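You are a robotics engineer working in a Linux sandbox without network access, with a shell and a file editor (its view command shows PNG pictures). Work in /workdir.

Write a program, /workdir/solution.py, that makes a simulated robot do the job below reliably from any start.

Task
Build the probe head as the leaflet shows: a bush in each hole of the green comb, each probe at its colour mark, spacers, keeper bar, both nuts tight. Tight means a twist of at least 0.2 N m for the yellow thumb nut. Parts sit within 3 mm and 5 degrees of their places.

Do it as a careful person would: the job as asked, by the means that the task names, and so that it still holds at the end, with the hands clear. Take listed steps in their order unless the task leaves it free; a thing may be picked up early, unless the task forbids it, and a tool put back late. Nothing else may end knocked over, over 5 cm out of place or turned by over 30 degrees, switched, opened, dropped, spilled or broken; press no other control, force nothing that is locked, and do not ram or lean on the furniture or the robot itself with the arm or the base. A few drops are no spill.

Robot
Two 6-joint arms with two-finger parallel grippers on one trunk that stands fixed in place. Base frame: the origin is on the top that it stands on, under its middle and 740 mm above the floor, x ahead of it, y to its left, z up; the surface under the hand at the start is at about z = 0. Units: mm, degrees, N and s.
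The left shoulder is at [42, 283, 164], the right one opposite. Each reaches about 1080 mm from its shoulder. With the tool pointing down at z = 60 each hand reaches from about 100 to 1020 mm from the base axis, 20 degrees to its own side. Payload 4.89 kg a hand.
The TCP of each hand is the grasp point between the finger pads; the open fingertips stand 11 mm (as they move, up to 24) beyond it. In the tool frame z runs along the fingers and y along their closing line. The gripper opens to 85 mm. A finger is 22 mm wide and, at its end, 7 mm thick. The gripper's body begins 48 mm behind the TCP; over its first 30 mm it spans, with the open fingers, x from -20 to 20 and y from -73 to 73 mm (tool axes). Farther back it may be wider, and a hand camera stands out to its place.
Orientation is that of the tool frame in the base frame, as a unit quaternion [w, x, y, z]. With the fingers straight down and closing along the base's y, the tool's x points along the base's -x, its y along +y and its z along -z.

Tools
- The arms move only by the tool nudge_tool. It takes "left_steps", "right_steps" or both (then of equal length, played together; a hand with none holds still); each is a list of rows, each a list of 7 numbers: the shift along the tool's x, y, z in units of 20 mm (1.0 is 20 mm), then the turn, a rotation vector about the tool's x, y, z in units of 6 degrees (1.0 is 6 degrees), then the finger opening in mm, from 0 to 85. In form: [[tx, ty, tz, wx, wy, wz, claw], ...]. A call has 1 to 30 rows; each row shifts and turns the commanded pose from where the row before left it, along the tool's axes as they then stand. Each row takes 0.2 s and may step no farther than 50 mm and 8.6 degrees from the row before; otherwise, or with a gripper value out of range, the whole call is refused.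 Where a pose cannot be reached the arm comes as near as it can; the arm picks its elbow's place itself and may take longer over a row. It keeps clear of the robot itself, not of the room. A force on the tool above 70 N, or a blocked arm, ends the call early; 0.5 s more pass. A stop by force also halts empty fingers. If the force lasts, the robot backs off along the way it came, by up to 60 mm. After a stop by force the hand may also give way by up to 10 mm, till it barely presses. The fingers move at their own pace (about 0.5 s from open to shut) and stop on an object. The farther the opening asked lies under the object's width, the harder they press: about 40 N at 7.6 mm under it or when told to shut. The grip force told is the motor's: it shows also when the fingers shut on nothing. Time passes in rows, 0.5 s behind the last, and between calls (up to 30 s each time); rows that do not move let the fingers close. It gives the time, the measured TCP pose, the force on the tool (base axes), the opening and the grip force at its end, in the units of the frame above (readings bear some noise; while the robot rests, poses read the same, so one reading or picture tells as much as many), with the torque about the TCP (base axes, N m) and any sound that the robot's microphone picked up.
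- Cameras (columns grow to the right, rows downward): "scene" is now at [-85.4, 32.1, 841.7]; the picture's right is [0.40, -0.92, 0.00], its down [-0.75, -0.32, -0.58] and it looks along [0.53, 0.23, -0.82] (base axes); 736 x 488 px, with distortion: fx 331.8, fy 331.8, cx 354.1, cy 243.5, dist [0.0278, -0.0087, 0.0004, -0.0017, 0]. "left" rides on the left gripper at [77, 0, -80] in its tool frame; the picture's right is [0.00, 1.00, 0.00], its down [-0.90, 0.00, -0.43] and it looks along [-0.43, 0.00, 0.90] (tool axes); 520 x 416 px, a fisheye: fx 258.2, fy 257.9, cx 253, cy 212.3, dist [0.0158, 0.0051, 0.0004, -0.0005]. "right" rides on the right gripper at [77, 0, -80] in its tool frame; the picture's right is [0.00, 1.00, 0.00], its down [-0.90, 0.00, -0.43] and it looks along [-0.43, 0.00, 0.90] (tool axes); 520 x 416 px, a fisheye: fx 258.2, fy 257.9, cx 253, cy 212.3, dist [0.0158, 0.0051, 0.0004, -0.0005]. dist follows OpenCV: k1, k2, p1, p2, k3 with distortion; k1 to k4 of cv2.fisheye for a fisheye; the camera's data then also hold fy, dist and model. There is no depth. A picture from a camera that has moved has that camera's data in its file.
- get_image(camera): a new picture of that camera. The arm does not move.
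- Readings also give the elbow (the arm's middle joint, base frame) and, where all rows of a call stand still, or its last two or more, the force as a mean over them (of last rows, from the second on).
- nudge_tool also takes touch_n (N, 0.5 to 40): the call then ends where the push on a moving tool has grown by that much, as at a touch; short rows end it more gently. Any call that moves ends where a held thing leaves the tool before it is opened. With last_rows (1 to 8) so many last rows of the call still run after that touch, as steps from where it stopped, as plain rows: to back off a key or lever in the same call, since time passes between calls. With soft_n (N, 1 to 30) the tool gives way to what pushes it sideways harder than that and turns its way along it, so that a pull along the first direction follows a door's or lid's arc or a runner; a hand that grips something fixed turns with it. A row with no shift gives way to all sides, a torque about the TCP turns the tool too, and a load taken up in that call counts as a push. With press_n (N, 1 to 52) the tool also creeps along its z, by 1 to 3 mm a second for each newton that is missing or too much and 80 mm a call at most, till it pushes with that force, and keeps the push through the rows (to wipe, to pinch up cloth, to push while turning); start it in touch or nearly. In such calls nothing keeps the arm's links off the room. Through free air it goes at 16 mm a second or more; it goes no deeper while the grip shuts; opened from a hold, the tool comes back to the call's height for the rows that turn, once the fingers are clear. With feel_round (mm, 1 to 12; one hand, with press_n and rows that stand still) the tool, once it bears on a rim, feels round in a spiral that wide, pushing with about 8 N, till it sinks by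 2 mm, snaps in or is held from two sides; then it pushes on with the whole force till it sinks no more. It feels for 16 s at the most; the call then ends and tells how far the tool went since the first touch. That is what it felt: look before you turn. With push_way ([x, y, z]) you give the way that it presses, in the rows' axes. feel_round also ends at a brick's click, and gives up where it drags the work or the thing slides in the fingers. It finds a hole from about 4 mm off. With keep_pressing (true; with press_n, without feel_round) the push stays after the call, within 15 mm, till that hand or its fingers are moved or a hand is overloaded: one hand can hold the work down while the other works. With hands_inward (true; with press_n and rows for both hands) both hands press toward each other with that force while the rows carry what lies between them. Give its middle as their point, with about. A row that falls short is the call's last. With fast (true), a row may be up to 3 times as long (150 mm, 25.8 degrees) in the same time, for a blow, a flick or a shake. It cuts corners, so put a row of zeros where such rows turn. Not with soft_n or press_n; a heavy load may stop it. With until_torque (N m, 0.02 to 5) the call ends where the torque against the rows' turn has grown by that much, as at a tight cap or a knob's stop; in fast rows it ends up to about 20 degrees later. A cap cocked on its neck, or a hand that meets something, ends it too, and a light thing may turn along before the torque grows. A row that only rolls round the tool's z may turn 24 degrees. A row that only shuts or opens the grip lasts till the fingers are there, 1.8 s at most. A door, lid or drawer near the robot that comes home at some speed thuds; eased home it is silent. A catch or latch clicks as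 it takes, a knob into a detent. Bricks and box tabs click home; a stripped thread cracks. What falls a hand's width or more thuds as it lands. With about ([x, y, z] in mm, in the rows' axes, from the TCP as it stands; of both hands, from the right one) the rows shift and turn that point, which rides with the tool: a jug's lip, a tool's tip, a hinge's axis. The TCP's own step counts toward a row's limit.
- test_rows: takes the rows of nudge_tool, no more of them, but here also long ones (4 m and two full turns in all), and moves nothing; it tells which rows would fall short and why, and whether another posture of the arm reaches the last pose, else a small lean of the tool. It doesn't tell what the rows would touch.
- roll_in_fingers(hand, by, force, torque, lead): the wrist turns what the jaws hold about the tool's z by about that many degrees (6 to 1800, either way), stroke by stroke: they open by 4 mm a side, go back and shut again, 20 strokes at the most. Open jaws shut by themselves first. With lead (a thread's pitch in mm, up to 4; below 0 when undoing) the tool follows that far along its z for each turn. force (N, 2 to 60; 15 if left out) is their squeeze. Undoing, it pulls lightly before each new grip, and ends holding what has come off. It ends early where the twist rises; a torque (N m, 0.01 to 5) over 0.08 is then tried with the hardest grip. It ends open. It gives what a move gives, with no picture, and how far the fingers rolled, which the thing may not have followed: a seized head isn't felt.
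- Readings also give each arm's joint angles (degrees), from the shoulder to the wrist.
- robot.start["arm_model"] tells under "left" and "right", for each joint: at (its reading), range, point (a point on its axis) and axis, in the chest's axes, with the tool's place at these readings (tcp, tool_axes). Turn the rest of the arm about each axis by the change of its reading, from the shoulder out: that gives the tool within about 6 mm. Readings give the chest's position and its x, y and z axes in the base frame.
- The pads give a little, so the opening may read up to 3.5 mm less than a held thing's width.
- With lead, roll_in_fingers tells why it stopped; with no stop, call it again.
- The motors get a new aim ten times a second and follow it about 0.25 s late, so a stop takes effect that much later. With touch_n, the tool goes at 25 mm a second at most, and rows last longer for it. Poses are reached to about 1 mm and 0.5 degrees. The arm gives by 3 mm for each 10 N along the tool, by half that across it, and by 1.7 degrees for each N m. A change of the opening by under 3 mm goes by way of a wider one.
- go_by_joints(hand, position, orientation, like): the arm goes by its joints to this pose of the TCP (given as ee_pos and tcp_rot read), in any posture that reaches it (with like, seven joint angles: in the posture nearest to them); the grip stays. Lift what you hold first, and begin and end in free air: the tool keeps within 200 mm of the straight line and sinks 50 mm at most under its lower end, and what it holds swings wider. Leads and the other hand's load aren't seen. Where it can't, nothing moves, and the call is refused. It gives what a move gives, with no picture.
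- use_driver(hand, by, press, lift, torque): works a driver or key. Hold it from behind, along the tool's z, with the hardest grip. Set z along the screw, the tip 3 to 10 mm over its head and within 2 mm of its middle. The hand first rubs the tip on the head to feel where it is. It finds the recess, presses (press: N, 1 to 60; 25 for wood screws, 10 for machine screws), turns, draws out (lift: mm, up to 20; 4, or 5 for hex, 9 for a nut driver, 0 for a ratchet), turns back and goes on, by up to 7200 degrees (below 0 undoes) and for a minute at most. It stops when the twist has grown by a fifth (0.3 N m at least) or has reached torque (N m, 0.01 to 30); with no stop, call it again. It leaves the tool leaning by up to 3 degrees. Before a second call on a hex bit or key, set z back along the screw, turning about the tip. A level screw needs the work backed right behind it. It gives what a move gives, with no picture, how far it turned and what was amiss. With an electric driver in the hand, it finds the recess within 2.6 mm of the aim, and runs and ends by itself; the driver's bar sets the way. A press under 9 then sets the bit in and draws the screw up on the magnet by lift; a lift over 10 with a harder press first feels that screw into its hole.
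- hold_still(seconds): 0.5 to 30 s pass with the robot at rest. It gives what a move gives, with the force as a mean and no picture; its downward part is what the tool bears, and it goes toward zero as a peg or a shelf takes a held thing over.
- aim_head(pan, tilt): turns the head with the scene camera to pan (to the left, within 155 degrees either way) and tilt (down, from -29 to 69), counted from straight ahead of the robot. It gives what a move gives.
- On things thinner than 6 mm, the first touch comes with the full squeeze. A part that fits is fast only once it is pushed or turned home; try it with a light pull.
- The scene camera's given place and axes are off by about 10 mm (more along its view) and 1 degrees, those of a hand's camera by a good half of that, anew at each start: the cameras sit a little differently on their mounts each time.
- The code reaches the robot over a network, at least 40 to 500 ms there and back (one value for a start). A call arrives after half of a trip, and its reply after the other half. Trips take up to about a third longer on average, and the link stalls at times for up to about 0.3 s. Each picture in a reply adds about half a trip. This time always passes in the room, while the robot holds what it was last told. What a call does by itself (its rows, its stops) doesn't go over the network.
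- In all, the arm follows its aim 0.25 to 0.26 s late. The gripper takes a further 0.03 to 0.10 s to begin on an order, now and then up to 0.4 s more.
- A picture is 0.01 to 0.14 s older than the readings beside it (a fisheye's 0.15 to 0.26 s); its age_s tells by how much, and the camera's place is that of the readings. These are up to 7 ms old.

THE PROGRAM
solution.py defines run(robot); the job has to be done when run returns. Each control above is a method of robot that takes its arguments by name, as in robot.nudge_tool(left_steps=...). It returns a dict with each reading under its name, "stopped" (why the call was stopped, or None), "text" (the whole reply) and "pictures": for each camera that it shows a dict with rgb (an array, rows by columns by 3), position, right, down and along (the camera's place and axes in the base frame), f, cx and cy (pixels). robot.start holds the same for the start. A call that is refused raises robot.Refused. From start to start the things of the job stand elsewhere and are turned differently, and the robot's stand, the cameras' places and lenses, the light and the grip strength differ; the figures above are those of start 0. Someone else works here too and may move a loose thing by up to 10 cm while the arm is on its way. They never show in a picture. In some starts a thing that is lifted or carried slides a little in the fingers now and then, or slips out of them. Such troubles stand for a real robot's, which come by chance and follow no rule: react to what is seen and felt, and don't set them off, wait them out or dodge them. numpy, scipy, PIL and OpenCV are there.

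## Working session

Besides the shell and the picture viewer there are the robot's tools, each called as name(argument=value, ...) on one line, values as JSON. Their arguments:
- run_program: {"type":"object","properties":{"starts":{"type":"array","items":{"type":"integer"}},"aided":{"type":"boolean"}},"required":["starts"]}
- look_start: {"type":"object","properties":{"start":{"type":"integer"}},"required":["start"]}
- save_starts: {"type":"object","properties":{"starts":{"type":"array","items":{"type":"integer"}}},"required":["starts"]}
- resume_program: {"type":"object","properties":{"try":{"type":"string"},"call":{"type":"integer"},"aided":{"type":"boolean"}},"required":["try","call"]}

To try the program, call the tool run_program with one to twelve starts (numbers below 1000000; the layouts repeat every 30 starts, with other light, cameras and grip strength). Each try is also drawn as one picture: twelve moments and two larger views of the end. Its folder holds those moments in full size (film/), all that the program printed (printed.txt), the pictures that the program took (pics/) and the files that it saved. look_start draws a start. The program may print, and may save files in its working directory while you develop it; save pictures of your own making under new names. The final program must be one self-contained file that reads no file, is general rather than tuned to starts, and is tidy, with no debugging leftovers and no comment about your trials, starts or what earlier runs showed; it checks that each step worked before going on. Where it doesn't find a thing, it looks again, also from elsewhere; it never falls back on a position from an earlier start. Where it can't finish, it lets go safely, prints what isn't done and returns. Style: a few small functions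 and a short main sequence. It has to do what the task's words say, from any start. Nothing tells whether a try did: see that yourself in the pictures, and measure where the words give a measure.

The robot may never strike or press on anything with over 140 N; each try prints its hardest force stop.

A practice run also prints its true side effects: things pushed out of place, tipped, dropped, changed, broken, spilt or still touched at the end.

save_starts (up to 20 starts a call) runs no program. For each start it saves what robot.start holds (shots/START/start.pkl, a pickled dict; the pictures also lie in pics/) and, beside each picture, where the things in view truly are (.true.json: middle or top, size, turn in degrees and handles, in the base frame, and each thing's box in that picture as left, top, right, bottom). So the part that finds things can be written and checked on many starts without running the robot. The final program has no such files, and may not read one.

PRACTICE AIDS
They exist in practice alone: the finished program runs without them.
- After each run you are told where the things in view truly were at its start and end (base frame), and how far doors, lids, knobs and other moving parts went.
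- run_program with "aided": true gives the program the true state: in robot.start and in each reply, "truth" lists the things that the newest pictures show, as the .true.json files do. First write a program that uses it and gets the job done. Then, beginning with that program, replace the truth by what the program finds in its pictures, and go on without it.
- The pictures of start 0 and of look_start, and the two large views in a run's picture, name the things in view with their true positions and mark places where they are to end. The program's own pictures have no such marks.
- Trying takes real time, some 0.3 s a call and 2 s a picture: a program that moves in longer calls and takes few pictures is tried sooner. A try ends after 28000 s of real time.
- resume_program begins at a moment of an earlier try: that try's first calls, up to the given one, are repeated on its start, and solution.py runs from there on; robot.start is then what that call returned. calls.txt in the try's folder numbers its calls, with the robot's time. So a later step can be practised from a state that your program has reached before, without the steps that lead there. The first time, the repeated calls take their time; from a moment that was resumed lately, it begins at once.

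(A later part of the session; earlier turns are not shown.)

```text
truly, at the start (base frame, mm): green probe comb middle [221.0, 165.0, 49.0], turned 168.0 degrees; insulating bush middle [368.0, 525.0, 29.0], turned -90.0 degrees; red contact probe middle [368.0, -55.0, 50.0], turned -90.0 degrees; insulating bush middle [368.0, 465.0, 29.0], turned -90.0 degrees; black contact probe middle [428.0, -55.0, 50.0], turned -90.0 degrees; insulating bush middle [368.0, 405.0, 29.0], turned -90.0 degrees; red contact probe middle [368.0, -115.0, 50.0], turned -90.0 degrees; insulating bush middle [468.0, 540.0, 19.0], turned -58.0 degrees; black contact probe middle [428.0, -115.0, 50.0], turned -90.0 degrees; insulating bush middle [461.0, 463.0, 29.0], turned -150.0 degrees; red contact probe middle [368.0, -175.0, 50.0], turned -90.0 degrees; insulating bush middle [488.0, 328.0, 19.0], turned 105.0 degrees; black contact probe middle [428.0, -175.0, 50.0], turned -90.0 degrees; keeper bar middle [298.0, 505.0, 22.0], turned -90.0 degrees; steel spacer middle [239.0, -87.0, 12.0], turned 14.0 degrees; steel spacer middle [316.0, -154.0, 20.0], turned 144.0 degrees
truly, at the end (base frame, mm): green probe comb middle [241.0, 136.0, 49.0], turned 167.0 degrees; red contact probe middle [328.0, 115.0, 62.0], turned -136.0 degrees; insulating bush middle [328.0, 115.0, 47.0], turned -133.0 degrees; black contact probe middle [153.0, 156.0, 62.0], turned -138.0 degrees; insulating bush middle [294.0, 124.0, 47.0], turned -123.0 degrees; red contact probe middle [189.0, 148.0, 62.0], turned -134.0 degrees; black contact probe middle [294.0, 124.0, 62.0], turned -133.0 degrees; red contact probe middle [259.0, 132.0, 62.0], turned -123.0 degrees; black contact probe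 middle [223.0, 140.0, 62.0], turned -125.0 degrees; keeper bar middle [242.0, 136.0, 84.0], turned 167.0 degrees; steel spacer middle [117.0, 165.0, 68.0], turned -34.0 degrees; steel spacer middle [365.0, 107.0, 68.0], turned 113.0 degrees; yellow thumb nut middle [116.0, 165.0, 96.0], turned -139.0 degrees; yellow thumb nut middle [366.0, 107.0, 96.0], turned -42.0 degrees; teal t-shirt middle [330.0, -528.0, 48.0], its own corners (two of the hem, then the upper outer ends) [[339.0, -622.0, 7.0], [312.0, -518.0, 6.0], [460.0, -609.0, 16.0], [271.0, -597.0, 5.0]], the middle of its top edge [363.0, -418.0, 9.0], 12% lying open; laundry bin middle [353.0, -520.0, 45.0], turned 0.0 degrees
 or is held from two sides; the commanded pose is now the measured one
   #691 1266s ['screw_down'] roll_ z 122.0 [-0.3  0.1  0.1] fingers rolled: 1090.0 | strokes: 7
   #692 1326s ['screw_down'] roll_ z 118.0 [-0.1  0.5  0. ] fingers rolled: 890.0 | strokes: 6
   #693 1357s ['screw_down'] roll_ z 117.2 [ 0.   0.  -0.9] fingers rolled: 183.0 | strokes: 4 | stopped: the twist at the wrist rose to the torque asked for
#693 1357s screw_down ('[117.1 165.4 117.4] yaw -26 p -0.3 l -0.6', [-128, 128]) 
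#696 1361s inspect nut [116.5 165.3  87.2] t0 s0.66 
The probe head is built.
#699 1374s cpu 126
............................................................................................................................................................................................................................................................................................................................................................................................................................................................................................................................................................................................................................................................................................................................................................................................................................................................................................................................................................................................................................................................................................................................................................................................................................................................................................................................................................................................................................................................................................................................................................................................................................................................................................................................................................................................................................................................................................................................................................................

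start 13: the program ran to its end; ended at 1220 s after 658 calls; force stops 0; side effects: none; picture: runs/013_start13/film.png
truly, at the start (base frame, mm): green probe comb middle [269.0, 194.0, 49.0], turned -172.0 degrees; insulating bush middle [368.0, 575.0, 29.0], turned -90.0 degrees; red contact probe middle [368.0, -5.0, 50.0], turned -90.0 degrees; insulating bush middle [368.0, 515.0, 29.0], turned -90.0 degrees; black contact probe middle [428.0, -5.0, 50.0], turned -90.0 degrees; insulating bush middle [349.0, 409.0, 27.0], turned -48.0 degrees; red contact probe middle [368.0, -65.0, 50.0], turned -90.0 degrees; insulating bush middle [428.0, 575.0, 29.0], turned -90.0 degrees; black contact probe middle [428.0, -65.0, 50.0], turned -90.0 degrees; insulating bush middle [428.0, 515.0, 29.0], turned -90.0 degrees; red contact probe middle [368.0, -125.0, 50.0], turned -90.0 degrees; insulating bush middle [462.0, 453.0, 29.0], turned -128.0 degrees; black contact probe middle [428.0, -125.0, 50.0], turned -90.0 degrees; keeper bar middle [298.0, 555.0, 22.0], turned -90.0 degrees; steel spacer middle [329.0, -9.0, 20.0], turned -23.0 degrees; steel spacer middle [224.0, -28.0, 12.0], turned -76.0 degrees
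truly, at the end (base frame, mm): green probe comb middle [267.0, 195.0, 49.0], turned -161.0 degrees; red contact probe middle [351.0, 225.0, 62.0], turned -109.0 degrees; black contact probe middle [250.0, 189.0, 62.0], turned -110.0 degrees; red contact probe middle [215.0, 177.0, 62.0], turned -106.0 degrees; black contact probe middle [182.0, 165.0, 62.0], turned -89.0 degrees; red contact probe middle [284.0, 201.0, 62.0], turned -103.0 degrees; black contact probe middle [317.0, 213.0, 62.0], turned -93.0 degrees; keeper bar middle [267.0, 195.0, 84.0], turned -161.0 degrees; yellow thumb nut middle [388.0, 237.0, 96.0], turned -135.0 degrees; yellow thumb nut middle [146.0, 153.0, 96.0], turned 129.0 degrees; teal t-shirt middle [330.0, -478.0, 48.0], its own corners (two of the hem, then the upper outer ends) [[339.0, -572.0, 7.0], [312.0, -468.0, 6.0], [460.0, -559.0, 16.0], [271.0, -547.0, 5.0]], the middle of its top edge [363.0, -368.0, 9.0], 12% lying open; laundry bin middle [353.0, -470.0, 45.0], turned 0.0 degrees; probe kit board middle [358.0, -105.0, 27.0], turned -90.0 degrees
, or is held from two sides; the commanded pose is now the measured one
   #651 1120s ['screw_down'] roll_ z 120.6 [-0.3 -0.1 -0.7] fingers rolled: 1000.0 | strokes: 7
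   #652 1188s ['screw_down'] roll_ z 117.5 [-0.4 -0.3  0.7] fingers rolled: 1080.0 | strokes: 7
   #653 1212s ['screw_down'] roll_ z 117.0 [ 0.2 -0.6  0.6] fingers rolled: 138.0 | strokes: 3 | stopped: the twist at the wrist rose to the torque asked for
#653 1212s screw_down ('[145.4 153.1 116.9] yaw 15 p 0.9 l -0.2', [-128, 128]) 
#656 1214s inspect nut [146.7 153.2  87.5] t0 s0.63 
The probe head is built.
#658 1220s cpu 117
............................................................................................................................................................................................................................................................................................................................................................................................................................................................................................................................................................................................................................................................................................................................................................................................................................................................................................................................................................................................................................................................................................................................................................................................................................................................................................................................................................................................................................................................................................................................................................................................................................................................................................................................................................................................................................................................................................................................................................................

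start 14: the program ran to its end; ended at 1410 s after 594 calls; force stops 0; side effects: none; picture: runs/013_start14/film.png
truly, at the start (base frame, mm): green probe comb middle [223.0, 155.0, 49.0], turned 164.0 degrees; insulating bush middle [363.0, 566.0, 29.0], turned -90.0 degrees; red contact probe middle [368.0, -5.0, 50.0], turned -90.0 degrees; insulating bush middle [362.0, 506.0, 29.0], turned -90.0 degrees; black contact probe middle [428.0, -5.0, 50.0], turned -90.0 degrees; insulating bush middle [404.0, 349.0, 19.0], turned -159.0 degrees; red contact probe middle [368.0, -65.0, 50.0], turned -90.0 degrees; insulating bush middle [461.0, 579.0, 19.0], turned -26.0 degrees; black contact probe middle [428.0, -65.0, 50.0], turned -90.0 degrees; insulating bush middle [457.0, 479.0, 28.0], turned -10.0 degrees; red contact probe middle [368.0, -125.0, 50.0], turned -90.0 degrees; insulating bush middle [454.0, 354.0, 19.0], turned 25.0 degrees; black contact probe middle [428.0, -125.0, 50.0], turned -90.0 degrees; keeper bar middle [293.0, 546.0, 22.0], turned -90.0 degrees; steel spacer middle [160.0, -28.0, 12.0], turned -15.0 degrees; steel spacer middle [300.0, -100.0, 20.0], turned 139.0 degrees
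truly, at the end (base frame, mm): green probe comb middle [224.0, 150.0, 49.0], turned -174.0 degrees; red contact probe middle [313.0, 159.0, 62.0], turned -120.0 degrees; black contact probe middle [135.0, 140.0, 62.0], turned -122.0 degrees; red contact probe middle [170.0, 145.0, 62.0], turned -120.0 degrees; black contact probe middle [206.0, 148.0, 62.0], turned -120.0 degrees; red contact probe middle [241.0, 152.0, 62.0], turned -115.0 degrees; black contact probe middle [277.0, 154.0, 62.0], turned -113.0 degrees; keeper bar middle [224.0, 150.0, 84.0], turned -174.0 degrees; yellow thumb nut middle [96.0, 137.0, 96.0], turned 138.0 degrees; yellow thumb nut middle [351.0, 162.0, 96.0], turned 19.0 degrees; teal t-shirt middle [330.0, -478.0, 48.0], its own corners (two of the hem, then the upper outer ends) [[339.0, -572.0, 7.0], [312.0, -468.0, 6.0], [460.0, -559.0, 16.0], [271.0, -547.0, 5.0]], the middle of its top edge [363.0, -368.0, 9.0], 12% lying open; laundry bin middle [353.0, -470.0, 45.0], turned 0.0 degrees; probe kit board middle [358.0, -105.0, 27.0], turned -90.0 degrees
ain, or is held from two sides; the commanded pose is now the measured one
   #587 1305s ['screw_down'] roll_ z 121.3 [ 1.   0.6 -0.2] fingers rolled: 980.0 | strokes: 6
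   #588 1365s ['screw_down'] roll_ z 117.7 [-0.9 -0.7 -0.6] fingers rolled: 900.0 | strokes: 6
   #589 1399s ['screw_down'] roll_ z 116.7 [-0.4  0.1 -1. ] fingers rolled: 299.0 | strokes: 4 | stopped: the twist at the wrist rose to the torque asked for
#589 1399s screw_down ('[ 96.5 137.  116.6] yaw 26 p 0.3 l -0.3', [-128, 128]) 
#592 1403s inspect nut [ 97.6 137.4  84.9] t0 s0.72 
The probe head is built.
#594 1410s cpu 89
............................................................................................................................................................................................................................................................................................................................................................................................................................................................................................................................................................................................................................................................................................................................................................................................................................................................................................................................................................................................................................................................................................................................................................................................................................................................................................................................................................................................................................................................................................................................................................................................................................................................................................................................................................................................................................................................................................................................................................................

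start 17: the program ran to its end; ended at 1053 s after 534 calls; force stops 0; side effects: none; picture: runs/013_start17/film.png
truly, at the start (base frame, mm): green probe comb middle [263.0, 179.0, 49.0], turned -170.0 degrees; insulating bush middle [368.0, 575.0, 29.0], turned -90.0 degrees; red contact probe middle [368.0, -5.0, 50.0], turned -90.0 degrees; insulating bush middle [368.0, 515.0, 29.0], turned -90.0 degrees; black contact probe middle [428.0, -5.0, 50.0], turned -90.0 degrees; insulating bush middle [368.0, 455.0, 29.0], turned -90.0 degrees; red contact probe middle [368.0, -65.0, 50.0], turned -90.0 degrees; insulating bush middle [467.0, 570.0, 19.0], turned 141.0 degrees; black contact probe middle [428.0, -65.0, 50.0], turned -90.0 degrees; insulating bush middle [469.0, 498.0, 19.0], turned 102.0 degrees; red contact probe middle [368.0, -125.0, 50.0], turned -90.0 degrees; insulating bush middle [486.0, 418.0, 19.0], turned 59.0 degrees; black contact probe middle [428.0, -125.0, 50.0], turned -90.0 degrees; keeper bar middle [298.0, 555.0, 22.0], turned -90.0 degrees; steel spacer middle [260.0, 35.0, 20.0], turned -130.0 degrees; steel spacer middle [120.0, -19.0, 12.0], turned -3.0 degrees
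truly, at the end (base frame, mm): green probe comb middle [263.0, 178.0, 49.0], turned -170.0 degrees; red contact probe middle [209.0, 169.0, 62.0], turned -115.0 degrees; black contact probe middle [245.0, 175.0, 62.0], turned -111.0 degrees; red contact probe middle [350.0, 193.0, 62.0], turned -117.0 degrees; black contact probe middle [316.0, 188.0, 62.0], turned -116.0 degrees; red contact probe middle [280.0, 181.0, 62.0], turned -110.0 degrees; black contact probe middle [173.0, 163.0, 62.0], turned -96.0 degrees; keeper bar middle [263.0, 178.0, 84.0], turned -170.0 degrees; yellow thumb nut middle [137.0, 157.0, 96.0], turned 162.0 degrees; yellow thumb nut middle [389.0, 200.0, 96.0], turned -129.0 degrees; teal t-shirt middle [330.0, -478.0, 48.0], its own corners (two of the hem, then the upper outer ends) [[339.0, -572.0, 7.0], [312.0, -468.0, 6.0], [460.0, -559.0, 16.0], [271.0, -547.0, 5.0]], the middle of its top edge [363.0, -368.0, 9.0], 12% lying open; laundry bin middle [353.0, -470.0, 45.0], turned 0.0 degrees; probe kit board middle [358.0, -105.0, 27.0], turned -90.0 degrees
 again, or is held from two sides; the commanded pose is now the measured one
   #527 944s ['screw_down'] roll_ z 122.7 [-0.7 -0.5  0.4] fingers rolled: 990.0 | strokes: 7
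   #528 1014s ['screw_down'] roll_ z 119.9 [-0.3  0.9 -0.6] fingers rolled: 1080.0 | strokes: 7
   #529 1044s ['screw_down'] roll_ z 119.0 [0.1 0.2 0.2] fingers rolled: 110.0 | strokes: 4 | stopped: the twist at the wrist rose to the torque asked for
#529 1044s screw_down ('[136.2 156.5 118.5] yaw 44 p 0.2 l -0.2', [-128, 128]) 
#532 1046s inspect nut [137.6 157.4  87.2] t0 s0.68 
The probe head is built.
#534 1052s cpu 55
............................................................................................................................................................................................................................................................................................................................................................................................................................................................................................................................................................................................................................................................................................................................................................................................................................................................................................................................................................................................................................................................................................................................................................................................................................................................................................................................................................................................................................................................................................................................................................................................................................................................................................................................................................................................................................................................................................................................................................................

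start 18: the program ran to its end; ended at 1428 s after 626 calls; force stops 0; side effects: none; picture: runs/013_start18/film.png
truly, at the start (base frame, mm): green probe comb middle [317.0, 76.0, 49.0], turned -152.0 degrees; insulating bush middle [368.0, 475.0, 29.0], turned -90.0 degrees; red contact probe middle [368.0, -105.0, 50.0], turned -90.0 degrees; insulating bush middle [368.0, 415.0, 29.0], turned -90.0 degrees; black contact probe middle [428.0, -105.0, 50.0], turned -90.0 degrees; insulating bush middle [368.0, 355.0, 29.0], turned -90.0 degrees; red contact probe middle [368.0, -165.0, 50.0], turned -90.0 degrees; insulating bush middle [428.0, 475.0, 29.0], turned -90.0 degrees; black contact probe middle [428.0, -165.0, 50.0], turned -90.0 degrees; insulating bush middle [477.0, 419.0, 19.0], turned 125.0 degrees; red contact probe middle [368.0, -225.0, 50.0], turned -90.0 degrees; insulating bush middle [393.0, 310.0, 27.0], turned 68.0 degrees; black contact probe middle [428.0, -225.0, 50.0], turned -90.0 degrees; keeper bar middle [298.0, 455.0, 22.0], turned -90.0 degrees; steel spacer middle [237.0, -119.0, 8.0], turned -98.0 degrees; steel spacer middle [298.0, -165.0, 20.0], turned -90.0 degrees
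truly, at the end (base frame, mm): green probe comb middle [318.0, 74.0, 49.0], turned -153.0 degrees; insulating bush middle [334.0, 82.0, 47.0], turned -82.0 degrees; red contact probe middle [334.0, 82.0, 62.0], turned -79.0 degrees; insulating bush middle [398.0, 115.0, 47.0], turned -81.0 degrees; black contact probe middle [237.0, 32.0, 62.0], turned -92.0 degrees; insulating bush middle [366.0, 100.0, 47.0], turned -84.0 degrees; red contact probe middle [398.0, 115.0, 62.0], turned -72.0 degrees; insulating bush middle [302.0, 66.0, 47.0], turned -87.0 degrees; black contact probe middle [366.0, 99.0, 62.0], turned -77.0 degrees; insulating bush middle [237.0, 33.0, 47.0], turned 139.0 degrees; red contact probe middle [271.0, 49.0, 62.0], turned -78.0 degrees; insulating bush middle [271.0, 49.0, 47.0], turned -175.0 degrees; black contact probe middle [302.0, 66.0, 62.0], turned -79.0 degrees; keeper bar middle [318.0, 74.0, 84.0], turned -153.0 degrees; steel spacer middle [204.0, 15.0, 68.0], turned 5.0 degrees; steel spacer middle [432.0, 133.0, 68.0], turned -86.0 degrees
gain, or is held from two sides; the commanded pose is now the measured one
   #619 1326s ['screw_down'] roll_ z 122.9 [ 1.3 -0.6  0.5] fingers rolled: 1020.0 | strokes: 7
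   #620 1395s ['screw_down'] roll_ z 119.8 [0.6 0.7 0.2] fingers rolled: 1080.0 | strokes: 7
   #621 1419s ['screw_down'] roll_ z 120.0 [-0.2 -0.6 -0.1] fingers rolled: 81.0 | strokes: 3 | stopped: the twist at the wrist rose to the torque asked for
#621 1419s screw_down ('[204.2  15.5 119.6] yaw -15 p -0.1 l 0.1', [-128, 128]) 
#624 1422s inspect nut [204.5  14.8  86.9] t0 s0.70 
The probe head is built.
#626 1428s cpu 87
............................................................................................................................................................................................................................................................................................................................................................................................................................................................................................................................................................................................................................................................................................................................................................................................................................................................................................................................................................................................................................................................................................................................................................................................................................................................................................................................................................................................................................................................................................................................................................................................................................................................................................................................................................................................................................................................................................................................................................................
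```

```bash
cd /workdir; ls; ls runs | tail -30; wc -l dev/p*.py solution.py
```

```text
dev
pics
runs
shots
solution.py
start0
tools_show.py
011_start10
011_start12
011_start15
011_start16
011_start19
011_start5
011_start6
011_start7
012_start1
012_start10
012_start11
012_start12
012_start15
012_start19
012_start2
012_start5
012_start6
012_start9
013_start1
013_start10
013_start13
013_start14
013_start15
013_start17
013_start18
013_start3
013_start4
013_start5
013_start6
013_start8
    76 dev/p1_geom.py
   222 dev/p2_shapes.py
   327 dev/p3_sight.py
   140 dev/p4_arm.py
   230 dev/p5_bench.py
   424 dev/p6_job.py
  1507 solution.py
  2926 total
```

```bash
cd /workdir; cat dev/p1_geom.py dev/p4_arm.py
```

```text
"""Builds the probe head of the leaflet: bushes, probes, spacers, keeper bar and thumb nuts."""
import contextlib
import copy
import functools
import itertools

import cv2
import numpy as np
from scipy.ndimage import maximum_filter
from scipy.optimize import least_squares
from scipy.spatial.transform import Rotation

inv, norm = np.linalg.inv, np.linalg.norm


class GiveUp(Exception):
    """The job cannot be carried on."""


class Mishap(Exception):
    """A step went wrong; it may be tried again after a fresh look."""


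# ---------------------------------------------------------------- frames (4 x 4; mm, degrees)

def frame(pos=(0, 0, 0), turn=(0, 0, 0)):
    pose = np.eye(4)
    pose[:3, :3] = Rotation.from_rotvec(np.radians(turn)).as_matrix()
    pose[:3, 3] = pos
    return pose


def flat(x, y, yaw=0, z=0):
    return frame((x, y, z), (0, 0, yaw))


def raised(pose, by):
    pose = pose.copy()
    pose[2, 3] += by
    return pose


def apply(pose, points):
    return points @ np.swapaxes(pose[..., :3, :3], -1, -2) + pose[..., None, :3, 3]


def bearing(vector):
    return np.degrees(np.arctan2(vector[1], vector[0]))


def along(angle):
    return np.array([np.cos(np.radians(angle)), np.sin(np.radians(angle))])


def wrap(angle):
    return (angle + 180) % 360 - 180


def unit(vectors):
    return vectors / (norm(vectors, axis=-1, keepdims=True) + 1e-9)


def tool_pose(pos, yaw, pitch=0, lean=0):
    """Fingers down, camera behind them as seen along yaw; pitch swings the fingers forward and lean to the left."""
    return frame(pos, (0, 0, yaw)) @ frame(turn=(lean, 0, 0)) @ frame(turn=(0, 180 - pitch, 0))


def attitude(tool):
    """The tool's yaw, pitch and lean."""
    yaw, level = bearing(tool[:3, 1]) - 90, norm(tool[:2, 1])
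    return yaw, bearing((-tool[2, 2] / level, tool[:2, 2] @ along(yaw))), bearing((level, tool[2, 1]))


def first(candidates, test, limit=None):
    return next(filter(test, itertools.islice(candidates, limit)), None)


# ---------------------------------------------------------------- arms

TRAVEL_HEIGHT = 185
SHOULDER_HEIGHT, UPPER_ARM, FOREARM = 164, 425, 392


class Arm:
    """Moves one hand from its measured pose along arcs round its own base."""

    def __init__(self, robot, name):
        self.robot, self.name, self.side = robot, name, 1 if name == "left" else -1
        self.base = np.array(robot.start["arm_model"][name]["point"][0][:2], float)
        self.mount, self.level, self.grey = np.eye(4), 0, None
        self.opening, self.held, self.parked = 85, None, False
        self.read(robot.start)

    def read(self, reply):
        w, x, y, z = reply[self.name + "_tcp_rot"]
        turn = Rotation.from_quat((x, y, z, w)).as_rotvec(degrees=True)
        self.pose = raised(frame(reply[self.name + "_ee_pos"], turn), self.level)
        self.width, self.load = reply[self.name + "_grip_width"], -reply[self.name + "_force"][2]
        if self.held and self.width < 3:
            name, self.held = self.held.kind.name, None
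            raise Mishap(f"the {name} slipped out of the fingers")
        return reply

    @property
    def foot(self):
        """Height of the held part's foot."""
        return (self.pose @ self.held.pose)[2, 3]

    def reach(self, point):
        return norm(point[..., :2] - self.base, axis=-1)

    def heading(self, point):
        """Direction of the arm's plane when its wrist is over this point."""
        return bearing(point[:2] - self.base) + self.side * np.degrees(np.arcsin(min(1, 134 / self.reach(point))))

    def joints(self, tool):
        """The middles of the wrist's three housings and of the elbow, and the angle of the last joint."""
        centre = tool[:3, 3] - 242 * tool[:3, 2]
        ahead, across = (np.append(along(self.heading(centre) + turn), 0) for turn in (0, 90))
        out = unit(np.cross(tool[:3, 2], across))
        knuckle, shoulder = centre - 100 * out, np.append(self.base, SHOULDER_HEIGHT)
        span = (knuckle - shoulder) @ ahead, (knuckle - shoulder)[2]
        bend = np.arccos(np.clip((UPPER_ARM ** 2 + norm(span) ** 2 - FOREARM ** 2) / (2 * UPPER_ARM * norm(span)), -1, 1))
        elbow = shoulder + UPPER_ARM * along(bearing(span) + np.degrees(bend)) @ (ahead, (0, 0, 1))
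        return np.array([centre, knuckle, knuckle + self.side * 127 * across, elbow]), bearing(-out @ tool[:3, :2])

    def shoulder(self, tool):
        return Thing(SHOULDER, flat(*self.base, self.heading(self.joints(tool)[0][0]) - 90 * self.side))

    def effort(self, tool):
        """How awkward the pose is for the arm; infinite if it is plainly beyond it."""
        housings, roll = self.joints(tool)
        radius, stretch = self.reach(housings[0]), norm(housings[2] - (*self.base, SHOULDER_HEIGHT))
        if abs(roll) > 165 or radius < 215 or stretch > UPPER_ARM + FOREARM - 5:
            return np.inf
        return np.abs(attitude(tool)[1:]).sum() + abs(roll) / 10 + max(0, 280 - radius, stretch - 760) / 3

    def leg(self, start, end, lift, radii):
        """Stops from start to end: up by the lift, across at a distance from the base between the radii, and down."""
        def way_up(pose):
            lifted, radius = raised(pose, np.clip(TRAVEL_HEIGHT - pose[2, 3], 0, lift)), self.reach(pose[:3, 3])
            shifted = frame((*unit(pose[:2, 3] - self.base) * (np.clip(radius, *radii) - radius), 0)) @ lifted
            return [lifted, shifted, raised(shifted, max(TRAVEL_HEIGHT, start[2, 3], end[2, 3]) - shifted[2, 3])]

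        return [*way_up(start), *way_up(end)[::-1], end]

    def path(self, stops, pace=45):
        """Poses, one for each row, that lead from stop to stop without winding the wrist past its end."""
        def polar(tool):
            yaw, *tilt = attitude(tool)
            heading = self.heading(self.joints(tool)[0][0])
            return np.array([self.reach(tool[:3, 3]), bearing(tool[:2, 3] - self.base), tool[2, 3],
                             heading + wrap(yaw - heading), *tilt])

        poses = [stops[0]]
        for a, b in itertools.pairwise(map(polar, stops)):
            length = norm(((b - a)[0], np.radians((b - a)[1]) * max(a[0], b[0]), (b - a)[2]))
            count = int(max(length / pace, norm((b - a)[3:]) / 7.5) + 0.999)
            for radius, angle, z, *turn in np.linspace(a, b, count + 1)[1:]:
                poses.append(tool_pose((*(self.base + radius * along(angle)), z), *turn))
        return poses

    def rows(self, poses):
        steps = [inv(a) @ b for a, b in itertools.pairwise(poses)]
        return [np.r_[s[:3, 3] / 20, Rotation.from_matrix(s[:3, :3]).as_rotvec(degrees=True) / 6,
                      self.opening].tolist() for s in steps]

    def rest(self, count):
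        return [[0, 0, 0, 0, 0, 0, self.opening]] * count

    def can_follow(self, poses):
        poses = [poses[i] for i in np.unique(np.linspace(0, len(poses) - 1, 31).round().astype(int))]
        return "fall short" not in self.robot.test_rows(**{self.name + "_steps": self.rows(poses)})["text"]

    def play(self, rows, **options):
        """Runs the rows; tells whether they all ran in full."""
        self.parked = False
        for index in range(0, len(rows), 30):
            reply = self.read(self.robot.nudge_tool(**{self.name + "_steps": rows[index:index + 30]}, **options))
            if reply["stopped"] or "out of reach" in reply["text"]:
                return False
        return True

    def move(self, *targets, pace=None):
        pace = pace or (25 if self.held else 45)
        if not self.play(self.rows(self.path([self.pose, *targets], pace)) + self.rest(2)):
            raise Mishap(f"the {self.name} hand was stopped on its way")

    def feel(self, target, pace, force=4):
        """Moves gently; tells whether it got there without a touch."""
        return self.play(self.rows(self.path([self.pose, target], pace)) + self.rest(1), touch_n=force)

    def draw_back(self, by):
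        """Lifts the hand off its work, as far as the arm reaches."""
        self.play(self.rows(self.path([self.pose, raised(self.pose, np.clip(TRAVEL_HEIGHT - self.pose[2, 3], 0, by))], 12))
                  + self.rest(2))

    def lower(self, height, pace, force):
        """Brings the held part's foot down to this height; tells whether it got there without a touch."""
        return self.foot < height or self.feel(raised(self.pose, height - self.foot), pace, force)

    def feel_round(self):
        """Searches for the hole that the held part has just missed; tells whether it was felt."""
        reply = self.read(self.robot.nudge_tool(**{self.name + "_steps": self.rest(5)}, press_n=7, feel_round=4,
                                                push_way=(-self.pose[2, :3]).tolist()))
        return "sank" in (reply["stopped"] or "")

    def grip(self, opening):
        self.opening = min(85.0, opening)
        self.held = None if opening else self.held
        self.play(self.rest(1))

    def look(self):
        view = View(self.robot.get_image(camera=self.name)["pictures"][self.name], self)
        self.pose = view.tool
        return view
```

```bash
cd /workdir; cat dev/p5_bench.py
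```

```text
# ---------------------------------------------------------------- the bench, and ways to hold its parts

WITHIN_REACH = ((0, -480), (520, 480))
SIDES = {"left": ((-150, 330), (150, 790)), "right": ((-340, -230), (80, 190))}
WIDER_SIDES = {"left": ((-380, 180), (150, 850)), "right": ((-380, -300), (90, 420))}
WHOLE_BENCH = ((-380, -300), (150, 850))
FLOORS = (0, 8, 16, 26, 38, 55)
ROOM = 13


def inside(point, area):
    return (point[:2] > area[0]).all() and (point[:2] < area[1]).all()


def camera_over(arm, point, height, turn=0):
    """Tool poses that put the camera straight over the point."""
    heading = arm.heading(point) + turn
    tools = [tool_pose((*point[:2], height), heading + yaw, pitch) @ frame(-CAMERA[:3, 3])
             for yaw in (0, 40, -40, 80, -80) for pitch in (-7, -30)]
    return sorted(tools, key=lambda tool: arm.effort(tool) + abs(wrap(attitude(tool)[0] - heading)) / 3)


def pinch(pitch, depth, width=0, inward=11):
    """The point of the pads (tool frame) that is depth above the fingers' lowest corner and well inside them."""
    sin, cos = abs(np.sin(np.radians(pitch))), np.cos(np.radians(pitch))
    inward = min(inward, depth / (2 * sin + 1e-9))
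    return np.array([np.sign(pitch) * (11 - inward), 0, fingertip(width) - (depth - inward * sin) / cos])


class Grasp:
    """A way to hold a part: the fingers, turned so, close on a point of it, which lies at the pinch of the pads."""

    def __init__(self, part, point, width, turn, pinch, room=ROOM, cost=0):
        self.part, self.width, self.opening, self.cost = part, width, min(85, width + room), cost
        self.tool = tool_pose((part.pose @ (*point, 1))[:3], *turn) @ frame(-pinch)

    def follow(self, part):
        self.part, self.tool = part, part.pose @ inv(self.part.pose) @ self.tool

    def held(self, tool):
        """The part in the tool frame, once the fingers have closed on it at this pose."""
        pose = inv(tool) @ self.part.pose
        if abs(pose[1, 2]) < 0.5:
            pose = frame(pose[:3, 3] * (1, 0, 1), (0, bearing((pose[2, 2], pose[0, 2])), 0))
        return Thing(self.part.kind.shape, pose, self.part.kind)


def yaws_across(part):
    """The yaws at which the fingers close square to a round part's axis."""
    axis = part.pose[:3, 2]
    return [yaw for yaw in bearing(axis) + np.arange(0, 360, 15) if abs(axis[:2] @ along(yaw + 90)) < 0.1]


def firm_grasps(part):
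    """Grasps that keep the part true and its foot free."""
    kind, upward, pitches = part.kind, part.pose[2, 2], range(-60, 41, 10)
    if kind is BAR:
        return [Grasp(part, (x, 0, kind.grip), kind.width, (bearing(part.pose[:, 0]) + turn, pitch), pinch(pitch, 3.4),
                      cost=0.7 * abs(x)) for x in (0, -36, 36, -72, 72) for turn in (0, 180) for pitch in range(-30, 31, 10)]
    if upward < -0.7 and kind.shank:
        width, turned = (kind.width, 0) if kind is NUT else (kind.foot_width, 90)
        return [Grasp(part, (0, 0, 8), width, (yaw, pitch), pinch(pitch - turned, 6))
                for yaw in yaws_across(part) for pitch in (30, 40)]
    ends = [part] if kind.shank or upward > 0.7 else [part, part.at(part.pose @ frame((0, 0, kind.length), (0, 180, 0)))]
    depth = min(7, kind.grip - kind.shank - 2 if upward > 0.7 else kind.width / 2 - 3)
    return [Grasp(end, (0, 0, kind.grip), kind.width, (yaw, pitch), pinch(pitch, depth))
            for end in ends for yaw in yaws_across(part) for pitch in pitches]


def tight_grasps(part):
    """Grasps that only serve to get a part out of a tight spot: shallow, at the pads' edge, leaning, or from end to end."""
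    kind, axis = part.kind, part.pose[:3, 2]
    if kind is BAR:
        holds = [((x, 0, 6), kind.width, bearing(part.pose[:, 0]) + np.array([0, 180]), [0]) for x in range(-108, 109, 36)]
    elif abs(axis[2]) < 0.4:
        holds = [((x, 0, kind.grip), kind.width, yaws_across(part), (0, -15, 15)) for x in (0, -4.5)]
        holds.append(((0, 0, kind.length / 2), kind.length, bearing(axis) + np.array([90, -90]), [0]))
    elif axis[2] < 0 and kind.shank > 9:
        holds = [((0, 0, 6), kind.foot_width, yaws_across(part), [0])]
    else:
        holds = [((0, 0, kind.grip), kind.width, yaws_across(part), [0])]
    return [Grasp(part, point, width, (yaw, pitch, lean), pinch(pitch, depth, width, inward),
                  ROOM if width > kind.width else 8, abs(point[0]) * (0.3 if kind is BAR else 12) - 12 * depth - 3 * inward)
            for point, width, yaws, leans in holds for yaw in yaws for pitch in (-45, -30, -15, -2, 2, 15, 30)
            for lean in leans for depth in (5.5, 4, 2.5) for inward in (11, 6, 2.5)]


class Bench:
    """What has been seen on the bench."""

    def __init__(self):
        self.comb, self.racks, self.parts, self.tried_tools = None, {}, [], []

    @property
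    def things(self):
        return [thing for thing in (self.comb, *self.racks.values(), *self.parts) if thing]

    def area(self, corners):
        """An area given from the probe rack, as far as it lies in front of the robot."""
        return np.maximum(self.racks[PROBE_RACK].pose[:2, 3] + corners, (0, -np.inf))

    def area_round(self, spot):
        corner, far_corner = self.area(WHOLE_BENCH)
        return np.clip(spot[:2], corner + (190, 170), far_corner - (190, 170)) + ((-190, -170), (190, 170))

    def is_clear(self, arm, tool, opening):
        """Whether the arm reaches this pose and keeps off everything there; a plan has to leave more room than a move."""
        hand, housings = apply(raised(tool, 2), hand_skin(round(opening))), arm.joints(tool)[0]
        room, low = 2 if arm.held else 3.4, hand[hand[:, 2] < 110]
        if hand[:, 2].min() < room or housings[:, 2].min() < 70 or arm.effort(tool) == np.inf:
            return False
        for thing in self.things:
            points = hand if thing.shape is PROBE_RACK else low
            if thing.gap(points).min(initial=99) < room or thing.gap(housings).min() < 50 + 4 * room:
                return False
        shoulder, studs = arm.shoulder(tool), self.comb and apply(self.comb.pose, np.array([(x, 0, 160) for x in STUDS]))
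        return not self.comb or shoulder.gap(studs).min() > min(3 * room, arm.shoulder(arm.pose).gap(studs).min() - 2)

    def is_free(self, arm, stops, opening, held):
        """Whether the way through the stops is clear; its first poses may still be in the tight spot where it starts."""
        has_left = False
        for index, tool in enumerate(arm.path(stops)):
            load = apply(tool, held.skin(20)) if held else None
            if held and arm.shoulder(tool).gap(load).min() < (3 if arm.held else 10):
                return False
            is_clear = self.is_clear(arm, tool, opening) and not (held and min(thing.gap(load).min() for thing in self.things) < 5)
            if not is_clear and (index > 3 or has_left):
                return False
            has_left = is_clear
        return has_left

    def route(self, arm, stops, opening=85, held=None):
        """Targets that take the arm to each stop in turn, to the last one with the held part; None if there is no way."""
        targets = [arm.pose]
        for stop in stops:
            legs = (arm.leg(targets[-1], stop, lift, radii) for lift in (TRAVEL_HEIGHT, 60)
                    for radii in ((0, 999), (0, 780), (0, 480), (440, 999), (440, 440), (0, 360)))
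            leg = first(legs, lambda leg: self.is_free(arm, leg[:-1], opening, held if stop is stops[-1] else None))
            if leg is None or not arm.can_follow(arm.path(targets + leg)):
                return None
            targets += leg
        return targets[1:]

    def route_to_any(self, arm, tools):
        """The route to the first of the poses that the hand can get to as it is, or None."""
        opening = arm.opening or arm.width
        return first((self.route(arm, [tool], opening, arm.held) for tool in tools if self.is_clear(arm, tool, opening)), bool)

    def placings(self, arm, held, goal, opening, seating):
        """Clear tool poses that bring the held part to the goal, turned any way round, best first."""
        def cost(turn):
            lie = (tools[turn] @ held.pose)[:2, 2] @ along(arm.heading(goal[:3, 3]))
            return arm.effort(tools[turn]) + 40 * seating * abs(along(turn)[1]) + 25 * lie

        goal = min(goal, goal @ flat(0, 0, 180), key=lambda pose: (pose @ inv(held.pose))[2, 2])
        pivot, tool = frame((goal @ (0, 0, held.kind.length / 2, 1))[:3]), goal @ inv(held.pose)
        tools = {turn: pivot @ flat(0, 0, turn) @ inv(pivot) @ tool for turn in range(0, 360, 180 if held.kind is BAR else 15)}
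        low, high = (-71, 45) if not seating else (-3, 3) if held.kind is NUT else (-71, 25)
        slack = 12 if arm.held else 0
        if tool[2, 2] < 0 and abs(tool[2, 1]) < 0.4 and low - slack < attitude(tool)[1] < high + slack:
            short = goal[2, 3] + seating * held.kind.shank + 2 - apply(tool, hand_skin(round(opening)))[:, 2].min()
            for turn in sorted(tools, key=cost):
                if self.is_clear(arm, raised(tools[turn], np.clip(short, 0, 10 if seating else 5)), opening):
                    yield tools[turn]

    def carrying_grasp(self, arm, grasps, goals, seating):
        """The easiest of the grasps by which the arm can take the part to one of the goals, and that goal; or None."""
        def cost(grasp):
            tries = sum(norm((grasp.tool - tool)[:3] / (1, 1, 1, 20)) < 0.5 for tool in self.tried_tools)
            return arm.effort(grasp.tool) + grasp.cost + 25 * tries

        tests = 0
        for grasp in sorted(grasps, key=cost):
            if tests > 30:
                return None
            if self.is_clear(arm, grasp.tool, grasp.opening):
                held = grasp.held(grasp.tool)
                ways = ((goal, tool) for goal in goals
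                        for tool in itertools.islice(self.placings(arm, held, goal, grasp.opening, seating), 2))
                for goal, tool in itertools.islice(ways, 3):
                    tests += 1
                    if self.route(arm, [grasp.tool, tool], grasp.opening, held):
                        return grasp, goal

    def plan(self, arm, part, seat, may_move):
        """A grasp and where to take the part with it: to its seat, or else to an open place, more upright if that can be."""
        grasps, rests = firm_grasps(part), part.kind.rests
        as_it_is = min(rests, key=lambda rest: abs(rest[2, 2] - part.pose[2, 2]))
        plan = self.carrying_grasp(arm, grasps, [seat], True)
        if may_move:
            for rest in [rest for rest in rests if 0.5 < rest[2, 2] - as_it_is[2, 2] < 1.5] + [as_it_is]:
                plan = plan or self.carrying_grasp(arm, grasps, self.open_places(arm, part, rest), False)
            plan = plan or self.carrying_grasp(arm, tight_grasps(part), self.open_places(arm, part, as_it_is), False)
        return plan

    def open_places(self, arm, part, rest):
        """A few poses on the open bench for a part that is to rest in this way."""
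        def room(points):
            return np.min([thing.gap(points) for thing in self.things], axis=0)

        spots = np.array([(x, y, 4) for x in range(110, 470, 20) for y in range(-400, 720, 20)], float)
        spots = spots[np.abs(arm.reach(spots) - 520) < 120]
        spots = spots[np.argsort(norm(spots - part.middle, axis=1) - 8 * room(spots).clip(None, 75))[:90:3]]
        poses = (flat(x, y, yaw) @ rest for x, y, _ in spots for yaw in range(0, 180, 30 if part.kind is BAR else 180))
        return list(itertools.islice((pose for pose in poses if room(apply(pose, part.kind.shape.skin(15))).min() > 15), 6))

    def suits(self, pose, left, right, slack=0):
        """Whether both arms can work on a comb at this pose."""
        line = apply(pose, np.array([(x, 0, 0) for x in STUDS + HOLES]))
        return min(left.reach(line[:2]).min() - 250, left.reach(line[2:]).min() - 275, line[:, 0].min() - 90,
                   right.reach(line).min() - 280, 870 - right.reach(line).max()) > -slack

    def comb_places(self, left, right):
        """Poses that suit both arms and that the comb can be carried to, nearest first."""
        skin, start = COMB.skin(15), self.comb.pose
        moves = np.array(list(itertools.product(range(-160, 161, 10), range(-160, 161, 10), range(-60, 61, 10))))

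        def moved(move):
            return flat(*move[:2]) @ start @ flat(0, 0, move[2])

        def gap(pose, things):
            return min((thing.gap(apply(pose, skin)).min() for thing in things), default=99)

        for elbow_room in (35, 15):
            for move in moves[np.argsort(norm(moves[:, :2], axis=1) + 1.5 * np.abs(moves[:, 2]))]:
                if (self.suits(moved(move), left, right, -5) and gap(moved(move), self.racks.values()) > 12
                        and gap(moved(move), self.parts) > elbow_room
                        and all(gap(raised(moved(move * share), 12), self.things[1:]) > 3 for share in (0.25, 0.5, 0.75))):
                    yield moved(move)
```

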